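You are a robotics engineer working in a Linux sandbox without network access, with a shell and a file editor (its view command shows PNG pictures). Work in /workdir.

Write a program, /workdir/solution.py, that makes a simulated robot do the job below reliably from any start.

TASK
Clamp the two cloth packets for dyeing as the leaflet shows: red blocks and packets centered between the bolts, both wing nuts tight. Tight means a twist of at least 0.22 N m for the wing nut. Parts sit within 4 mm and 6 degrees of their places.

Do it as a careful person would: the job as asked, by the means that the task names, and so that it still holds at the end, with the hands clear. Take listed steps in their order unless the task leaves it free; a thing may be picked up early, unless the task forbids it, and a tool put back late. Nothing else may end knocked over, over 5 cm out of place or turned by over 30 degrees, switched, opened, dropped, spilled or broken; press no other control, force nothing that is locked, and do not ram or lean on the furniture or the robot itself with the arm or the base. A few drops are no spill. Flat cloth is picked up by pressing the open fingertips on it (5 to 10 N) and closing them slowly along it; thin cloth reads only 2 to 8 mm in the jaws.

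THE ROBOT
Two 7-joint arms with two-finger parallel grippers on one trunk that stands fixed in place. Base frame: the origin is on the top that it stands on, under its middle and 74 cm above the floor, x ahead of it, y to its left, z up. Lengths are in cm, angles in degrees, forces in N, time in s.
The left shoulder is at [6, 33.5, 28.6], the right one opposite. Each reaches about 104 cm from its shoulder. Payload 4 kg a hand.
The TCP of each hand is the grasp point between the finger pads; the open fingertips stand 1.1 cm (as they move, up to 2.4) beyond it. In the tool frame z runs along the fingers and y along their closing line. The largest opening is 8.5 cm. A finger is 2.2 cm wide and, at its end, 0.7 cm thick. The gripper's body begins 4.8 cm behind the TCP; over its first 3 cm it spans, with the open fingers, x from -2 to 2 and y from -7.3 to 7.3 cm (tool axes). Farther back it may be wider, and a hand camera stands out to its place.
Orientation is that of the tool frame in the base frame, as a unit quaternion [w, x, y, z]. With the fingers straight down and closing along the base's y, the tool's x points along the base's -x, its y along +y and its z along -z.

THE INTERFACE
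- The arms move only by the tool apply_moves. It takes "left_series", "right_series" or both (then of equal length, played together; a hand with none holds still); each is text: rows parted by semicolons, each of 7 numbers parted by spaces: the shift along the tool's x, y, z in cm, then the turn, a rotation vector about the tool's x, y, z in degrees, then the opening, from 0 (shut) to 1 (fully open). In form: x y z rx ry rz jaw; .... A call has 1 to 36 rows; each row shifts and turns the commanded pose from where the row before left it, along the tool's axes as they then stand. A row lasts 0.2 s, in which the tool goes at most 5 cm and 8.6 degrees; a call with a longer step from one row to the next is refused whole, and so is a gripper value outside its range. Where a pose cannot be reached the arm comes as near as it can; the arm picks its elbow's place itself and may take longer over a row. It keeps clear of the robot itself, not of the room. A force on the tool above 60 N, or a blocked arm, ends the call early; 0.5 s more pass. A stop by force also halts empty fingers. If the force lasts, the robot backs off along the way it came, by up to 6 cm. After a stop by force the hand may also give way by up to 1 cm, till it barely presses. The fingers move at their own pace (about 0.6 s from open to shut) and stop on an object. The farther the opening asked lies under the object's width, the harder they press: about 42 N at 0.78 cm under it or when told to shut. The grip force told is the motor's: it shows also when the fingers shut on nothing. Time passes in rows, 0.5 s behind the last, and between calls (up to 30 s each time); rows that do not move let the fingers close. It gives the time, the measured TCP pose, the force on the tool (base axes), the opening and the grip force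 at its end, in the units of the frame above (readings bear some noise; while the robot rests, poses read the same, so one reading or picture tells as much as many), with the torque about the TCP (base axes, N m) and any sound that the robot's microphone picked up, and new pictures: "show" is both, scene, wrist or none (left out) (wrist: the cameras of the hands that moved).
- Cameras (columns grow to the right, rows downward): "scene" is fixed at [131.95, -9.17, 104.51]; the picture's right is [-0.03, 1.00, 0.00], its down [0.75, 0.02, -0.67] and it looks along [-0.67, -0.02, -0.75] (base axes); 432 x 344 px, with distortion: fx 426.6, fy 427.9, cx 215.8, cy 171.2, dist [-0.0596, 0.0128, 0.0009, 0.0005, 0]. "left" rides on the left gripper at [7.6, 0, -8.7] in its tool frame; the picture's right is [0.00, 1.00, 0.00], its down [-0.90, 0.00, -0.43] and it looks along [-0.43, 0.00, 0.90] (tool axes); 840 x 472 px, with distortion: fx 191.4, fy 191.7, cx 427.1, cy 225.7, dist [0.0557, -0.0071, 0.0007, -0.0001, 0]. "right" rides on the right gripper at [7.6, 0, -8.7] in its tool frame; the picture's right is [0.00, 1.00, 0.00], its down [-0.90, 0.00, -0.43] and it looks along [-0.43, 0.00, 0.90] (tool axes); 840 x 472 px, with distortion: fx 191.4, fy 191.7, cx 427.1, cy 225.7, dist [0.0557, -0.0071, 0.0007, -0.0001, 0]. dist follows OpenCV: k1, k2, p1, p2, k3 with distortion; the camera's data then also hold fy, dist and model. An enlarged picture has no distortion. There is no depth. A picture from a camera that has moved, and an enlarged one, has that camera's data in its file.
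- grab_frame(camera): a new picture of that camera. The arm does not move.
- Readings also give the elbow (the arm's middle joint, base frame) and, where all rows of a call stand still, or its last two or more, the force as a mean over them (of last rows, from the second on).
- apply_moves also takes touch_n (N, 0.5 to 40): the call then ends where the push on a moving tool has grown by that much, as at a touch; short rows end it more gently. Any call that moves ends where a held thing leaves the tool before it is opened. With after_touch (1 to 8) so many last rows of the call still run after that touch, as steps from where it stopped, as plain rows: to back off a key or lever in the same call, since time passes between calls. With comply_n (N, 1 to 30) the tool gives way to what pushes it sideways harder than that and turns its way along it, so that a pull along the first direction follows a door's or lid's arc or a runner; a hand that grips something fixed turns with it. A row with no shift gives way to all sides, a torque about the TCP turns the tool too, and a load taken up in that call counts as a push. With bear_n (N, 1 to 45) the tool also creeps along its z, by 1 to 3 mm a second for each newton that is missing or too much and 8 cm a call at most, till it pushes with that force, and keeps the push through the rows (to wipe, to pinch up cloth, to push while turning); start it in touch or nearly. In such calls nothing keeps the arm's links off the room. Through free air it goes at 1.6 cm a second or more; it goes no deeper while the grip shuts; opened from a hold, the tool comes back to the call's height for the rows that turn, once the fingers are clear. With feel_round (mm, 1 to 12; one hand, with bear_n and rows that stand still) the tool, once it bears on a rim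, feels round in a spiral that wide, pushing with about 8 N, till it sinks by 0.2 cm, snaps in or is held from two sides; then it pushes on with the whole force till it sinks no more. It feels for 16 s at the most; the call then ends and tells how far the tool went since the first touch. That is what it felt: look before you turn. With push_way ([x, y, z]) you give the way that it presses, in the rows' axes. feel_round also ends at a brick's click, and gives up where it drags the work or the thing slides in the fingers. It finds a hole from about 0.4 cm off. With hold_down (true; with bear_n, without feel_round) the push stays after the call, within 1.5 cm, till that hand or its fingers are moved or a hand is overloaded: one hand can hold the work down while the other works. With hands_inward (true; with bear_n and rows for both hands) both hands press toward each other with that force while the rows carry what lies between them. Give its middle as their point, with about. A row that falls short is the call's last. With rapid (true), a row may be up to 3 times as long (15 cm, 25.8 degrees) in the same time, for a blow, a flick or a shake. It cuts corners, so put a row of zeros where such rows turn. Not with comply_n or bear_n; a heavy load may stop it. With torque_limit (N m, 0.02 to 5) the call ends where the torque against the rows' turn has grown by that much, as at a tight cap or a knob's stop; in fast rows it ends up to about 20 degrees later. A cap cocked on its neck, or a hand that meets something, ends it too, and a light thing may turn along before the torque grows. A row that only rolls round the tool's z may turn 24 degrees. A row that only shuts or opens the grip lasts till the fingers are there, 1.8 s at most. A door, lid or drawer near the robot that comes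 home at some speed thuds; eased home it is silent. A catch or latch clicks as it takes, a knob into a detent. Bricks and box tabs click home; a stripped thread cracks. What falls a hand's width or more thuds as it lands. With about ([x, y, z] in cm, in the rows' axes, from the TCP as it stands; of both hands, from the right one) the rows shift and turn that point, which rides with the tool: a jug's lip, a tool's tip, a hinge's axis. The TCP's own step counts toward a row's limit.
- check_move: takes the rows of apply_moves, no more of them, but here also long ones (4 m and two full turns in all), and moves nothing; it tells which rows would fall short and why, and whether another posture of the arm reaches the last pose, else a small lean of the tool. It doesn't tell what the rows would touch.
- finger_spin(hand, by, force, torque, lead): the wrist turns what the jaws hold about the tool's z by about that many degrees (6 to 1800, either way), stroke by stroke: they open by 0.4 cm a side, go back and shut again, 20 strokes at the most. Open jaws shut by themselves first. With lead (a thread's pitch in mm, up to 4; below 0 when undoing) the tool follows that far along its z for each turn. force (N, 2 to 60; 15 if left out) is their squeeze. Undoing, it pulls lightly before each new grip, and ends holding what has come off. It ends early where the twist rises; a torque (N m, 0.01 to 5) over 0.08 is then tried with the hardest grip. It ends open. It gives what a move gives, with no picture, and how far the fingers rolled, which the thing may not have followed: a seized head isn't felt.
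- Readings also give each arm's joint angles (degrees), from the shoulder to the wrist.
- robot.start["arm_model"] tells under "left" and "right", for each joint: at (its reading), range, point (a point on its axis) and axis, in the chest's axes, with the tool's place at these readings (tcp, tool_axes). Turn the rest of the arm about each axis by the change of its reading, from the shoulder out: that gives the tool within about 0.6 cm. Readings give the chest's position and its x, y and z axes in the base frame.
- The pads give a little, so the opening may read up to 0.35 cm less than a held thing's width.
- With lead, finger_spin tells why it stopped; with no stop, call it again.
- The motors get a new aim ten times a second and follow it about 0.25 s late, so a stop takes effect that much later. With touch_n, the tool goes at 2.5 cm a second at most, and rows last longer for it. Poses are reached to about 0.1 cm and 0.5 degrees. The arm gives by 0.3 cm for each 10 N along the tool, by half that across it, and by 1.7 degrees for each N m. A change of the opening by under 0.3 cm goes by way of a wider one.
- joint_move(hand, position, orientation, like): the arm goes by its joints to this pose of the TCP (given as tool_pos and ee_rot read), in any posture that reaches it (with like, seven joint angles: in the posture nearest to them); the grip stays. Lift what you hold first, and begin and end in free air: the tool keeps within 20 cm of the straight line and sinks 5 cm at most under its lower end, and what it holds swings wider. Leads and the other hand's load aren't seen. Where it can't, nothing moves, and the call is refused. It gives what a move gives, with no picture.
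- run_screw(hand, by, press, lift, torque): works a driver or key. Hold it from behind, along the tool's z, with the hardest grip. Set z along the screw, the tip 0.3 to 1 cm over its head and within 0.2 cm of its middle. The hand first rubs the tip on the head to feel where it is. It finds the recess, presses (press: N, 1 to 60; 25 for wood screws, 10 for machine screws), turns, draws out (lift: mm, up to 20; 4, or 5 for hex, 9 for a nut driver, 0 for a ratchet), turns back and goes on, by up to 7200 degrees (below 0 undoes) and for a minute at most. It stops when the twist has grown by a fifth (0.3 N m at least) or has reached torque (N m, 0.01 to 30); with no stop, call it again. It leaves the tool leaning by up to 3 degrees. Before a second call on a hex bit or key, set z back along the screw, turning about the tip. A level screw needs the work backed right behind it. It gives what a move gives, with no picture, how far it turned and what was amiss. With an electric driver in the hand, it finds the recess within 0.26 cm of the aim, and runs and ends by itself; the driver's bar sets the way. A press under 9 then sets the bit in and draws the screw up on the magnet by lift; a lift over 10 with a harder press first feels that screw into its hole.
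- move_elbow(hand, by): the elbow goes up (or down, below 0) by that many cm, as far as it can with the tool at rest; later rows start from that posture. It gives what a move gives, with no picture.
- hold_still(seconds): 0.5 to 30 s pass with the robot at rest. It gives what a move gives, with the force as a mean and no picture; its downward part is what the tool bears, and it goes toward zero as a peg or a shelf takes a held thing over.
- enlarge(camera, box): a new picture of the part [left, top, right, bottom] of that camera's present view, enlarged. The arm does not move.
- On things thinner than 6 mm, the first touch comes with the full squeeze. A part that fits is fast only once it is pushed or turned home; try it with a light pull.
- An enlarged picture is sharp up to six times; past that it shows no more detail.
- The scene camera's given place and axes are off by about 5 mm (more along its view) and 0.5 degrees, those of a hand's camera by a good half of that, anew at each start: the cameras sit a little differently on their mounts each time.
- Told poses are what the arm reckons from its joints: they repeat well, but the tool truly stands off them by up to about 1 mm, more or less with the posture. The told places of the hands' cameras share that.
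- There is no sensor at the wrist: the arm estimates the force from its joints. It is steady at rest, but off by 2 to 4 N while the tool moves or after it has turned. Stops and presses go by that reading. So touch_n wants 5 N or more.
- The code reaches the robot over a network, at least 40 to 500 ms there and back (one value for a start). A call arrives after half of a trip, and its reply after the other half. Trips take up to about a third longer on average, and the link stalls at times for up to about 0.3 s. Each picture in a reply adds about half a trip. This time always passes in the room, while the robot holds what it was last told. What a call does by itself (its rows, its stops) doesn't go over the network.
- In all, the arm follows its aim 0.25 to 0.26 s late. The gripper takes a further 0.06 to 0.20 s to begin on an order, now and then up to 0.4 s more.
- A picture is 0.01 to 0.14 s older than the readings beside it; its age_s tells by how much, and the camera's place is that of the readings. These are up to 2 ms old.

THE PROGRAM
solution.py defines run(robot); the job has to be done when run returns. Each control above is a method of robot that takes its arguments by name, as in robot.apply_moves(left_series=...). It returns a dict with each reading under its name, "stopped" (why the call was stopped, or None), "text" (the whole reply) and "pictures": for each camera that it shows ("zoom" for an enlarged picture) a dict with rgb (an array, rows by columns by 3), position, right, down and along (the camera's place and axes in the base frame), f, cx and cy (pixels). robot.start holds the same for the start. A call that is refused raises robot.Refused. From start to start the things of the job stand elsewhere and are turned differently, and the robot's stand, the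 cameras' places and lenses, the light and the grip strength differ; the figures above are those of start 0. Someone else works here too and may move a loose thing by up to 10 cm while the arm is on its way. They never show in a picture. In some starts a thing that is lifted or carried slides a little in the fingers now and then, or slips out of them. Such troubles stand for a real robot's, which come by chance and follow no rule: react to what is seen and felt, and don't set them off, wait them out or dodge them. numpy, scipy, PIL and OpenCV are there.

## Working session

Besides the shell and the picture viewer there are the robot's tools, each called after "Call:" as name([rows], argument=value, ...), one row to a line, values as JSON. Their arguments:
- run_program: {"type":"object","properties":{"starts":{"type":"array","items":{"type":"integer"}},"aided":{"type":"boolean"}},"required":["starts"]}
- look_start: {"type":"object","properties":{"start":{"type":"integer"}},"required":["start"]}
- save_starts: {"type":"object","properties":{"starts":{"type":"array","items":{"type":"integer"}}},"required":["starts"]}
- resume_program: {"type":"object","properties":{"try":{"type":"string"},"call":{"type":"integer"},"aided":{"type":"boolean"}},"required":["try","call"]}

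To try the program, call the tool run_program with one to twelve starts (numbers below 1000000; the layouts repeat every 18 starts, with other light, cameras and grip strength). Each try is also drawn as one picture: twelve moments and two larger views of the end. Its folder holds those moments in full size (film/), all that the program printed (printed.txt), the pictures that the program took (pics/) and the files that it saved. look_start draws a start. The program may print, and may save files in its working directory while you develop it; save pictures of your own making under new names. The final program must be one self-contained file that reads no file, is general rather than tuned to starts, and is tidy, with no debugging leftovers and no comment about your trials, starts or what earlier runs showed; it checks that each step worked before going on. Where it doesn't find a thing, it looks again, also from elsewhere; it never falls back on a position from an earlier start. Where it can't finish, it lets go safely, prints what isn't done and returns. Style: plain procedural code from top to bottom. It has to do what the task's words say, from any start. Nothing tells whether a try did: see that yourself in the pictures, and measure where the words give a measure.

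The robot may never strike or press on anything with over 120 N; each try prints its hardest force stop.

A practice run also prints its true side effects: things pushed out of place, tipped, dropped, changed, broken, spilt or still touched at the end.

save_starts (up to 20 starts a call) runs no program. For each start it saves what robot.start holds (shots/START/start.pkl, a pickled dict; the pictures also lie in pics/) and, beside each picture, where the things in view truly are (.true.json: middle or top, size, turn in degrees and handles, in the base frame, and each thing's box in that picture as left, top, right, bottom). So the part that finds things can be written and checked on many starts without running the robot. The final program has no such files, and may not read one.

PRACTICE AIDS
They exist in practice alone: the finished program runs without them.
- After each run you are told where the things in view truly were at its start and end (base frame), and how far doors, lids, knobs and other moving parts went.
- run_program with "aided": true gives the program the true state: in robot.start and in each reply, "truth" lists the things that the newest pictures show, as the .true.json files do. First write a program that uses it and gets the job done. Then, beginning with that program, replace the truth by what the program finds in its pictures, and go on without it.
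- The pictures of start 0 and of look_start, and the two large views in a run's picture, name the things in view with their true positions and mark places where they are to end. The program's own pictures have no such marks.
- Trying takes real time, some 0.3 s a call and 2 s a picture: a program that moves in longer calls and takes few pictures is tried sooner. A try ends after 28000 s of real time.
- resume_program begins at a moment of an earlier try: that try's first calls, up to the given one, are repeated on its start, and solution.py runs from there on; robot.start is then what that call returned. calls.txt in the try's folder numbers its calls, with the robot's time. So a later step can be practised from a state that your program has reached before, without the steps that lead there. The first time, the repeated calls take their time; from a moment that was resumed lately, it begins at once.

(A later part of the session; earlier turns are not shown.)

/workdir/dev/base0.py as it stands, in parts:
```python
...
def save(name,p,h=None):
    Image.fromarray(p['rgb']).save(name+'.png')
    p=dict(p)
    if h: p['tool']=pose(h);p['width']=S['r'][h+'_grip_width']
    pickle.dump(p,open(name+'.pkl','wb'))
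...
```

Call:
run_program(starts=[756,757,758,759,760,761,762,763,764,765])

```text
start 756: the program ran to its end; ended at 918 s after 511 calls; force stops 0; side effects: none; picture: runs/063_start756/film.png
truly, at the start (base frame, cm): resist block middle [38.5, -23.0, 1.8], turned 45.0 degrees; cloth packet middle [23.7, -13.8, 1.9], turned 48.0 degrees; cloth packet middle [30.5, -20.9, 1.9], turned -136.0 degrees; resist block middle [32.9, -29.4, 1.8], turned 45.0 degrees; clamp bar middle [57.4, -10.9, 1.9], turned 46.0 degrees; steel washer middle [66.1, 4.6, 2.0], turned 45.0 degrees; steel washer middle [60.5, 10.2, 2.0], turned 45.0 degrees; wing nut middle [71.8, 10.2, 2.2], turned 65.0 degrees; wing nut middle [66.1, 14.5, 2.2], turned -179.0 degrees; clamp leaflet middle [24.6, 17.9, 13.3], turned 42.0 degrees; clamp base middle [43.5, -1.1, 6.4], turned 45.0 degrees; project board middle [46.3, -3.9, 1.0], turned 45.0 degrees
truly, at the end (base frame, cm): resist block middle [43.5, -0.8, 3.9], turned 74.0 degrees; cloth packet middle [43.5, -0.8, 5.4], turned 44.0 degrees; cloth packet middle [43.6, -0.8, 7.0], turned -136.0 degrees; resist block middle [43.5, -0.8, 8.4], turned 74.0 degrees; clamp bar middle [43.5, -0.9, 9.9], turned 44.0 degrees; steel washer middle [37.7, -6.4, 10.8], turned 133.0 degrees; steel washer middle [49.3, 4.7, 10.8], turned -59.0 degrees; wing nut middle [49.3, 4.6, 11.9], turned 57.0 degrees; wing nut middle [37.7, -6.4, 11.9], turned -138.0 degrees; yellow t-shirt middle [74.1, 49.0, 3.2], its own corners (two of the hem, then the upper outer ends) [[80.0, 43.8, 0.1], [74.3, 48.3, 0.1], [77.6, 59.5, 0.1], [72.5, 39.7, 0.1]], the middle of its top edge [69.8, 56.5, 0.5], 20% lying open; yarn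 cake middle [47.7, 72.5, 3.0], turned 18.0 degrees; clamp leaflet middle [24.6, 17.9, 13.3], turned 42.0 degrees
Trying again: the washer does not go down to its place
Done: the packets are clamped and both wing nuts are tight.

start 757: the program ran to its end; ended at 902 s after 497 calls; force stops 0; side effects: none; picture: runs/063_start757/film.png
truly, at the start (base frame, cm): resist block middle [42.1, -19.5, 1.8], turned 45.0 degrees; cloth packet middle [27.2, -10.3, 1.9], turned 48.0 degrees; cloth packet middle [33.2, -16.3, 1.9], turned 41.0 degrees; resist block middle [36.4, -25.8, 1.8], turned 45.0 degrees; clamp bar middle [57.5, -11.3, 1.9], turned -122.0 degrees; steel washer middle [69.7, 8.1, 2.0], turned 45.0 degrees; steel washer middle [64.0, 13.8, 2.0], turned 45.0 degrees; wing nut middle [75.3, 13.8, 2.2], turned 65.0 degrees; wing nut middle [69.7, 19.4, 2.2], turned 85.0 degrees; clamp leaflet middle [22.8, 17.7, 13.3], turned 37.0 degrees; clamp base middle [47.0, 2.5, 6.4], turned 45.0 degrees; project board middle [49.9, -0.4, 1.0], turned 45.0 degrees
truly, at the end (base frame, cm): resist block middle [47.1, 2.7, 3.9], turned 74.0 degrees; cloth packet middle [47.1, 2.5, 5.4], turned 44.0 degrees; cloth packet middle [47.1, 2.6, 7.0], turned 44.0 degrees; resist block middle [47.1, 2.7, 8.4], turned 74.0 degrees; clamp bar middle [47.2, 2.5, 9.9], turned -136.0 degrees; steel washer middle [41.4, -2.9, 10.8], turned 133.0 degrees; steel washer middle [52.9, 8.1, 10.8], turned -39.0 degrees; wing nut middle [41.3, -3.0, 11.9], turned 30.0 degrees; wing nut middle [52.8, 8.1, 11.9], turned 74.0 degrees; yellow t-shirt middle [77.6, 52.6, 3.2], its own corners (two of the hem, then the upper outer ends) [[83.5, 47.3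, 0.1], [77.8, 51.8, 0.1], [81.1, 63.0, 0.1], [76.1, 43.3, 0.1]], the middle of its top edge [73.3, 60.1, 0.5], 20% lying open
Done: the packets are clamped and both wing nuts are tight.

start 758: the program ran to its end; ended at 947 s after 527 calls; force stops 0; side effects: none; picture: runs/063_start758/film.png
truly, at the start (base frame, cm): resist block middle [62.8, -22.0, 1.8], turned -12.0 degrees; cloth packet middle [46.5, -28.0, 1.9], turned 93.0 degrees; cloth packet middle [55.0, -28.0, 1.9], turned 86.0 degrees; resist block middle [65.4, -30.5, 1.8], turned 161.0 degrees; clamp bar middle [67.2, -4.2, 1.9], turned -125.0 degrees; steel washer middle [63.5, 15.0, 2.0], turned 90.0 degrees; steel washer middle [55.5, 15.0, 2.0], turned 90.0 degrees; wing nut middle [63.5, 23.0, 2.2], turned 110.0 degrees; wing nut middle [55.5, 23.0, 2.2], turned 130.0 degrees; clamp base middle [51.5, -5.0, 6.4], turned 90.0 degrees; project board middle [55.5, -5.0, 1.0], turned 90.0 degrees; clamp leaflet middle [24.5, -14.1, 13.3], turned 98.0 degrees
truly, at the end (base frame, cm): resist block middle [51.7, -4.8, 8.4], turned 74.0 degrees; cloth packet middle [51.7, -4.8, 5.4], turned 88.0 degrees; cloth packet middle [51.7, -4.8, 7.0], turned 88.0 degrees; clamp bar middle [51.7, -4.8, 9.9], turned -92.0 degrees; steel washer middle [51.4, -12.8, 10.8], turned -149.0 degrees; steel washer middle [52.0, 3.1, 10.8], turned 25.0 degrees; wing nut middle [51.4, -12.8, 11.9], turned -120.0 degrees; wing nut middle [51.9, 3.2, 11.9], turned -135.0 degrees; yellow t-shirt middle [37.7, 52.1, 3.2], its own corners (two of the hem, then the upper outer ends) [[45.6, 52.6, 0.1], [38.4, 51.7, 0.1], [32.7, 61.9, 0.1], [43.2, 44.4, 0.1]], the middle of its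 top edge [29.3, 54.3, 0.5], 20% lying open
Trying again: the washer does not go down to its place
Done: the packets are clamped and both wing nuts are tight.

start 759: the program ran to its end; ended at 879 s after 471 calls; force stops 0; side effects: none; picture: runs/063_start759/film.png
truly, at the start (base frame, cm): resist block middle [59.2, -27.2, 1.8], turned 105.0 degrees; cloth packet middle [41.5, -33.0, 1.9], turned 93.0 degrees; cloth packet middle [50.0, -33.0, 1.9], turned 86.0 degrees; resist block middle [59.0, -37.5, 1.8], turned 90.0 degrees; clamp bar middle [58.4, -4.8, 1.9], turned -80.0 degrees; steel washer middle [58.5, 10.0, 2.0], turned 90.0 degrees; steel washer middle [50.5, 10.0, 2.0], turned 90.0 degrees; wing nut middle [58.8, 16.3, 2.2], turned -139.0 degrees; wing nut middle [50.5, 18.0, 2.2], turned 130.0 degrees; clamp base middle [46.5, -10.0, 6.4], turned 90.0 degrees; project board middle [50.5, -10.0, 1.0], turned 90.0 degrees; clamp leaflet middle [18.7, 1.2, 13.3], turned 89.0 degrees
truly, at the end (base frame, cm): cloth packet middle [46.4, -9.9, 5.4], turned -92.0 degrees; cloth packet middle [46.4, -9.9, 7.0], turned 88.0 degrees; resist block middle [46.4, -9.8, 8.4], turned 177.0 degrees; clamp bar middle [46.4, -9.9, 9.9], turned -92.0 degrees; steel washer middle [46.1, -17.9, 10.8], turned 167.0 degrees; steel washer middle [46.6, -1.9, 10.8], turned 22.0 degrees; wing nut middle [46.6, -2.0, 11.9], turned -173.0 degrees; wing nut middle [46.1, -18.0, 11.9], turned -105.0 degrees; yellow t-shirt middle [32.7, 47.1, 3.2], its own corners (two of the hem, then the upper outer ends) [[40.6, 47.6, 0.1], [33.4, 46.7, 0.1], [27.7, 56.9, 0.1], [38.2, 39.4, 0.1]], the middle of its top edge [24.3, 49.3, 0.5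], 20% lying open
Done: the packets are clamped and both wing nuts are tight.

start 760: the program ran to its end; ended at 1071 s after 499 calls; force stops 0; side effects: none; picture: runs/063_start760/film.png
truly, at the start (base frame, cm): resist block middle [62.6, -24.4, 1.8], turned 45.0 degrees; cloth packet middle [46.5, -28.0, 1.9], turned 93.0 degrees; cloth packet middle [55.0, -28.0, 1.9], turned 86.0 degrees; resist block middle [64.0, -32.5, 1.8], turned 90.0 degrees; clamp bar middle [72.8, -15.3, 1.6], turned 91.0 degrees; steel washer middle [63.5, 15.0, 2.0], turned 90.0 degrees; steel washer middle [55.5, 15.0, 2.0], turned 90.0 degrees; wing nut middle [63.5, 23.0, 2.2], turned 110.0 degrees; wing nut middle [53.6, 23.3, 2.2], turned 9.0 degrees; clamp leaflet middle [23.2, 1.5, 13.3], turned 98.0 degrees; clamp base middle [51.5, -5.0, 6.4], turned 90.0 degrees; project board middle [55.5, -5.0, 1.0], turned 90.0 degrees
truly, at the end (base frame, cm): cloth packet middle [51.7, -4.9, 5.4], turned 89.0 degrees; cloth packet middle [51.7, -4.9, 7.0], turned 88.0 degrees; resist block middle [51.8, -4.8, 8.4], turned 178.0 degrees; clamp bar middle [51.7, -4.9, 9.9], turned 89.0 degrees; steel washer middle [51.5, -12.9, 10.8], turned 143.0 degrees; steel washer middle [51.9, 3.1, 10.8], turned 28.0 degrees; wing nut middle [51.8, 3.1, 11.9], turned -113.0 degrees; wing nut middle [51.4, -12.9, 11.9], turned 74.0 degrees; yellow t-shirt middle [37.7, 52.1, 3.2], its own corners (two of the hem, then the upper outer ends) [[45.6, 52.6, 0.1], [38.4, 51.7, 0.1], [32.7, 61.9, 0.1], [43.2, 44.4, 0.1]], the middle of its top edge [29.3, 54.3, 0.5], 20% lying open
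Trying again: the bar lay on the edge of the mat
Done: the packets are clamped and both wing nuts are tight.

start 761: the program ran to its end; ended at 996 s after 545 calls; force stops 0; side effects: none; picture: runs/063_start761/film.png
truly, at the start (base frame, cm): resist block middle [76.0, -21.6, 1.8], turned 135.0 degrees; cloth packet middle [66.9, -38.8, 1.9], turned 2.0 degrees; cloth packet middle [72.8, -30.4, 1.9], turned 131.0 degrees; resist block middle [82.4, -27.2, 1.8], turned 135.0 degrees; clamp bar middle [65.7, -11.1, 1.9], turned 119.0 degrees; steel washer middle [48.4, 6.0, 2.0], turned 135.0 degrees; steel washer middle [42.8, 0.4, 2.0], turned 135.0 degrees; wing nut middle [42.7, 9.2, 2.2], turned 84.0 degrees; wing nut middle [37.1, 6.0, 2.2], turned 175.0 degrees; clamp leaflet middle [41.3, -41.6, 13.3], turned 131.0 degrees; clamp base middle [54.1, -16.6, 6.4], turned 135.0 degrees; project board middle [56.9, -13.8, 1.0], turned 135.0 degrees
truly, at the end (base frame, cm): resist block middle [54.2, -16.6, 8.4], turned 74.0 degrees; cloth packet middle [54.2, -16.7, 5.4], turned -46.0 degrees; cloth packet middle [54.2, -16.7, 7.0], turned 133.0 degrees; clamp bar middle [54.1, -16.7, 9.9], turned 133.0 degrees; steel washer middle [59.6, -22.4, 10.8], turned -161.0 degrees; steel washer middle [48.6, -10.9, 10.8], turned 48.0 degrees; wing nut middle [48.6, -10.9, 11.9], turned 117.0 degrees; wing nut middle [59.6, -22.5, 11.9], turned -58.0 degrees; clamp leaflet middle [41.3, -41.6, 13.3], turned 131.0 degrees; clamp base middle [54.1, -16.7, 6.4], turned 134.0 degrees
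Trying again: the block is no longer where it was
Trying again: a move was stopped: stopped in row 10 (right hand): the held thing left the tool; the commanded pose is now the measured one
Done: the packets are clamped and both wing nuts are tight.

start 762: the program ran to its end; ended at 901 s after 489 calls; force stops 0; side effects: none; picture: runs/063_start762/film.png
truly, at the start (base frame, cm): resist block middle [42.1, -19.4, 1.8], turned 45.0 degrees; cloth packet middle [27.2, -10.3, 1.9], turned 48.0 degrees; cloth packet middle [33.2, -16.3, 1.9], turned 41.0 degrees; resist block middle [35.7, -24.8, 1.8], turned 163.0 degrees; clamp bar middle [60.7, -3.3, 1.9], turned 7.0 degrees; steel washer middle [69.7, 8.1, 2.0], turned 45.0 degrees; steel washer middle [64.0, 13.8, 2.0], turned 45.0 degrees; wing nut middle [75.3, 13.8, 2.2], turned 65.0 degrees; wing nut middle [69.7, 19.4, 2.2], turned 85.0 degrees; clamp leaflet middle [26.9, 22.6, 13.3], turned 44.0 degrees; clamp base middle [47.0, 2.5, 6.4], turned 45.0 degrees; project board middle [49.9, -0.4, 1.0], turned 45.0 degrees
truly, at the end (base frame, cm): resist block middle [47.2, 2.5, 8.4], turned 66.0 degrees; cloth packet middle [47.2, 2.6, 5.4], turned 44.0 degrees; cloth packet middle [47.2, 2.6, 7.0], turned 43.0 degrees; resist block middle [47.2, 2.7, 3.9], turned -169.0 degrees; clamp bar middle [47.2, 2.5, 9.9], turned 43.0 degrees; steel washer middle [41.4, -3.0, 10.8], turned 131.0 degrees; steel washer middle [53.0, 8.1, 10.8], turned -38.0 degrees; wing nut middle [41.4, -2.9, 11.9], turned 41.0 degrees; wing nut middle [53.0, 8.1, 11.9], turned 60.0 degrees; clamp leaflet middle [26.9, 22.6, 13.3], turned 44.0 degrees; yellow t-shirt middle [77.6, 52.6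, 3.2], its own corners (two of the hem, then the upper outer ends) [[83.5, 47.3, 0.1], [77.8, 51.8, 0.1], [81.1, 63.0, 0.1], [76.1, 43.3, 0.1]], the middle of its top edge [73.3, 60.1, 0.5], 20% lying open
Done: the packets are clamped and both wing nuts are tight.

start 763: the program ran to its end; ended at 957 s after 479 calls; force stops 0; side effects: none; picture: runs/063_start763/film.png
truly, at the start (base frame, cm): resist block middle [63.5, -24.0, 1.8], turned 90.0 degrees; cloth packet middle [46.5, -28.0, 1.9], turned 93.0 degrees; cloth packet middle [55.0, -28.0, 1.9], turned 86.0 degrees; resist block middle [64.9, -31.3, 1.8], turned -72.0 degrees; clamp bar middle [60.6, -4.2, 1.9], turned -88.0 degrees; steel washer middle [63.5, 15.0, 2.0], turned 90.0 degrees; steel washer middle [55.5, 15.0, 2.0], turned 90.0 degrees; wing nut middle [62.7, 22.2, 2.2], turned 78.0 degrees; wing nut middle [56.7, 21.5, 2.2], turned 38.0 degrees; clamp leaflet middle [22.9, 1.5, 13.3], turned 85.0 degrees; clamp base middle [51.5, -5.0, 6.4], turned 90.0 degrees; project board middle [55.5, -5.0, 1.0], turned 90.0 degrees
truly, at the end (base frame, cm): cloth packet middle [51.6, -4.9, 5.4], turned 89.0 degrees; cloth packet middle [51.7, -4.9, 7.0], turned 89.0 degrees; resist block middle [51.6, -4.8, 8.4], turned 16.0 degrees; clamp bar middle [51.7, -4.8, 9.9], turned -91.0 degrees; steel washer middle [51.4, -12.9, 10.8], turned 142.0 degrees; steel washer middle [51.8, 3.1, 10.8], turned 21.0 degrees; wing nut middle [51.4, -12.9, 11.9], turned 60.0 degrees; wing nut middle [51.7, 3.1, 11.9], turned 55.0 degrees; yellow t-shirt middle [37.7, 52.1, 3.2], its own corners (two of the hem, then the upper outer ends) [[45.6, 52.6, 0.1], [38.4,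 51.7, 0.1], [32.7, 61.9, 0.1], [43.2, 44.4, 0.1]], the middle of its top edge [29.3, 54.3, 0.5], 20% lying open
Done: the packets are clamped and both wing nuts are tight.

start 764: the program ran to its end; ended at 918 s after 506 calls; force stops 0; side effects: none; picture: runs/063_start764/film.png
truly, at the start (base frame, cm): resist block middle [64.5, -22.2, 1.8], turned -144.0 degrees; cloth packet middle [46.5, -28.0, 1.9], turned 93.0 degrees; cloth packet middle [55.0, -28.0, 1.9], turned 86.0 degrees; resist block middle [64.0, -32.5, 1.8], turned 90.0 degrees; clamp bar middle [72.6, 3.7, 1.7], turned -91.0 degrees; steel washer middle [63.5, 15.0, 2.0], turned 90.0 degrees; steel washer middle [55.5, 15.0, 2.0], turned 90.0 degrees; wing nut middle [63.4, 21.1, 2.2], turned 61.0 degrees; wing nut middle [55.5, 23.0, 2.2], turned 130.0 degrees; clamp leaflet middle [23.3, -2.9, 13.3], turned 83.0 degrees; clamp base middle [51.5, -5.0, 6.4], turned 90.0 degrees; project board middle [55.5, -5.0, 1.0], turned 90.0 degrees
truly, at the end (base frame, cm): cloth packet middle [51.4, -4.9, 5.4], turned 89.0 degrees; cloth packet middle [51.5, -4.9, 7.0], turned 89.0 degrees; resist block middle [51.5, -4.9, 8.4], turned 180.0 degrees; clamp bar middle [51.5, -5.0, 9.9], turned -91.0 degrees; steel washer middle [51.3, -12.9, 10.8], turned 143.0 degrees; steel washer middle [51.5, 3.1, 10.8], turned -2.0 degrees; wing nut middle [51.6, 3.1, 11.9], turned 69.0 degrees; wing nut middle [51.4, -12.9, 11.9], turned -117.0 degrees; yellow t-shirt middle [37.7, 52.1, 3.2], its own corners (two of the hem, then the upper outer ends) [[45.6, 52.6, 0.1], [38.4, 51.7, 0.1], [32.7, 61.9, 0.1], [43.2, 44.4, 0.1]], the middle of its top edge [29.3, 54.3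, 0.5], 20% lying open
Trying again: the block is no longer where it was
Trying again: the bar lay on the edge of the mat
Done: the packets are clamped and both wing nuts are tight.

start 765: the program ran to its end; ended at 992 s after 507 calls; force stops 0; side effects: none; picture: runs/063_start765/film.png
truly, at the start (base frame, cm): resist block middle [41.1, -20.6, 1.8], turned 45.0 degrees; cloth packet middle [27.2, -10.3, 1.9], turned 48.0 degrees; cloth packet middle [33.2, -16.3, 1.9], turned 41.0 degrees; resist block middle [36.4, -25.8, 1.8], turned 45.0 degrees; clamp bar middle [77.9, 8.6, 1.9], turned -133.0 degrees; steel washer middle [69.7, 8.1, 2.0], turned 45.0 degrees; steel washer middle [64.0, 13.8, 2.0], turned 45.0 degrees; wing nut middle [75.3, 13.8, 2.2], turned 65.0 degrees; wing nut middle [68.9, 17.7, 2.2], turned -154.0 degrees; clamp leaflet middle [24.1, 14.6, 13.3], turned 47.0 degrees; clamp base middle [47.0, 2.5, 6.4], turned 45.0 degrees; project board middle [49.9, -0.4, 1.0], turned 45.0 degrees
truly, at the end (base frame, cm): resist block middle [47.1, 2.6, 3.9], turned 74.0 degrees; cloth packet middle [47.2, 2.7, 5.4], turned 44.0 degrees; cloth packet middle [47.2, 2.6, 7.0], turned 44.0 degrees; resist block middle [47.2, 2.5, 8.4], turned 74.0 degrees; clamp bar middle [47.2, 2.5, 9.9], turned -136.0 degrees; steel washer middle [41.4, -2.9, 10.8], turned 134.0 degrees; steel washer middle [52.9, 8.1, 10.8], turned -40.0 degrees; wing nut middle [41.3, -2.9, 11.9], turned 48.0 degrees; wing nut middle [52.9, 8.1, 11.9], turned -117.0 degrees; yellow t-shirt middle [77.6, 52.6, 3.2], its own corners (two of the hem, then the upper outer ends) [[83.5, 47.3, 0.1], [77.8, 51.8, 0.1], [81.1, 63.0, 0.1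], [76.1, 43.3, 0.1]], the middle of its top edge [73.3, 60.1, 0.5], 20% lying open; yarn cake middle [51.3, 76.0, 3.0], turned 18.0 degrees
Done: the packets are clamped and both wing nuts are tight.
```

```bash
cd /workdir; cmp solution.py runs/063_start765/solution.py && echo "same as the last run"; grep -n "open(\|truth\|pickle" solution.py; python3 - <<'E'
from PIL import Image
ims=[Image.open('runs/063_start%d/film.png'%s) for s in range(756,766)]
out=Image.new('RGB',(5*380,2*300))
for i,im in enumerate(ims): out.paste(im.crop((68,600,572,1000)).resize((380,300)),(i%5*380,i//5*300))
out.save('view/a.png')
E
```

```text
same as the last run
```

View /workdir/view/a.png

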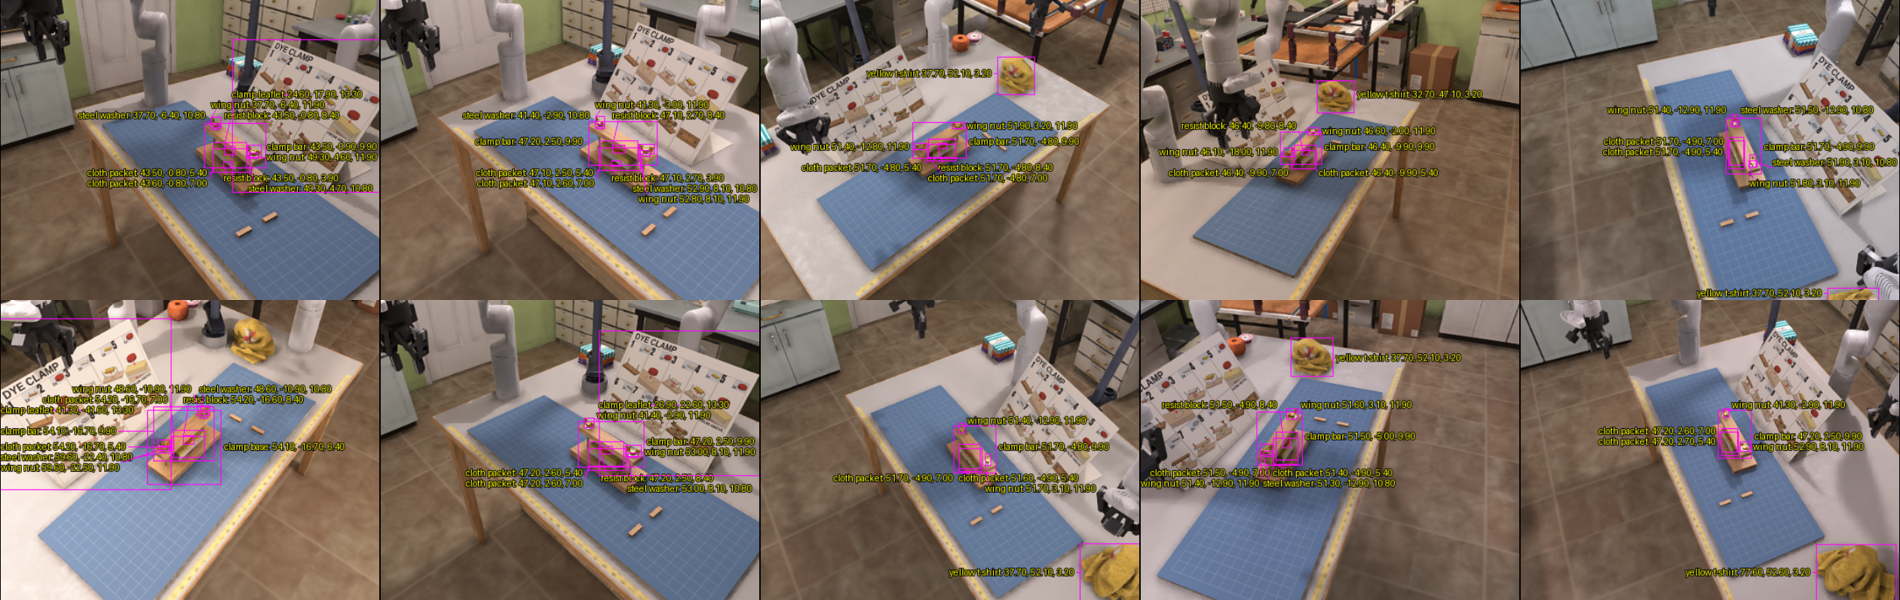

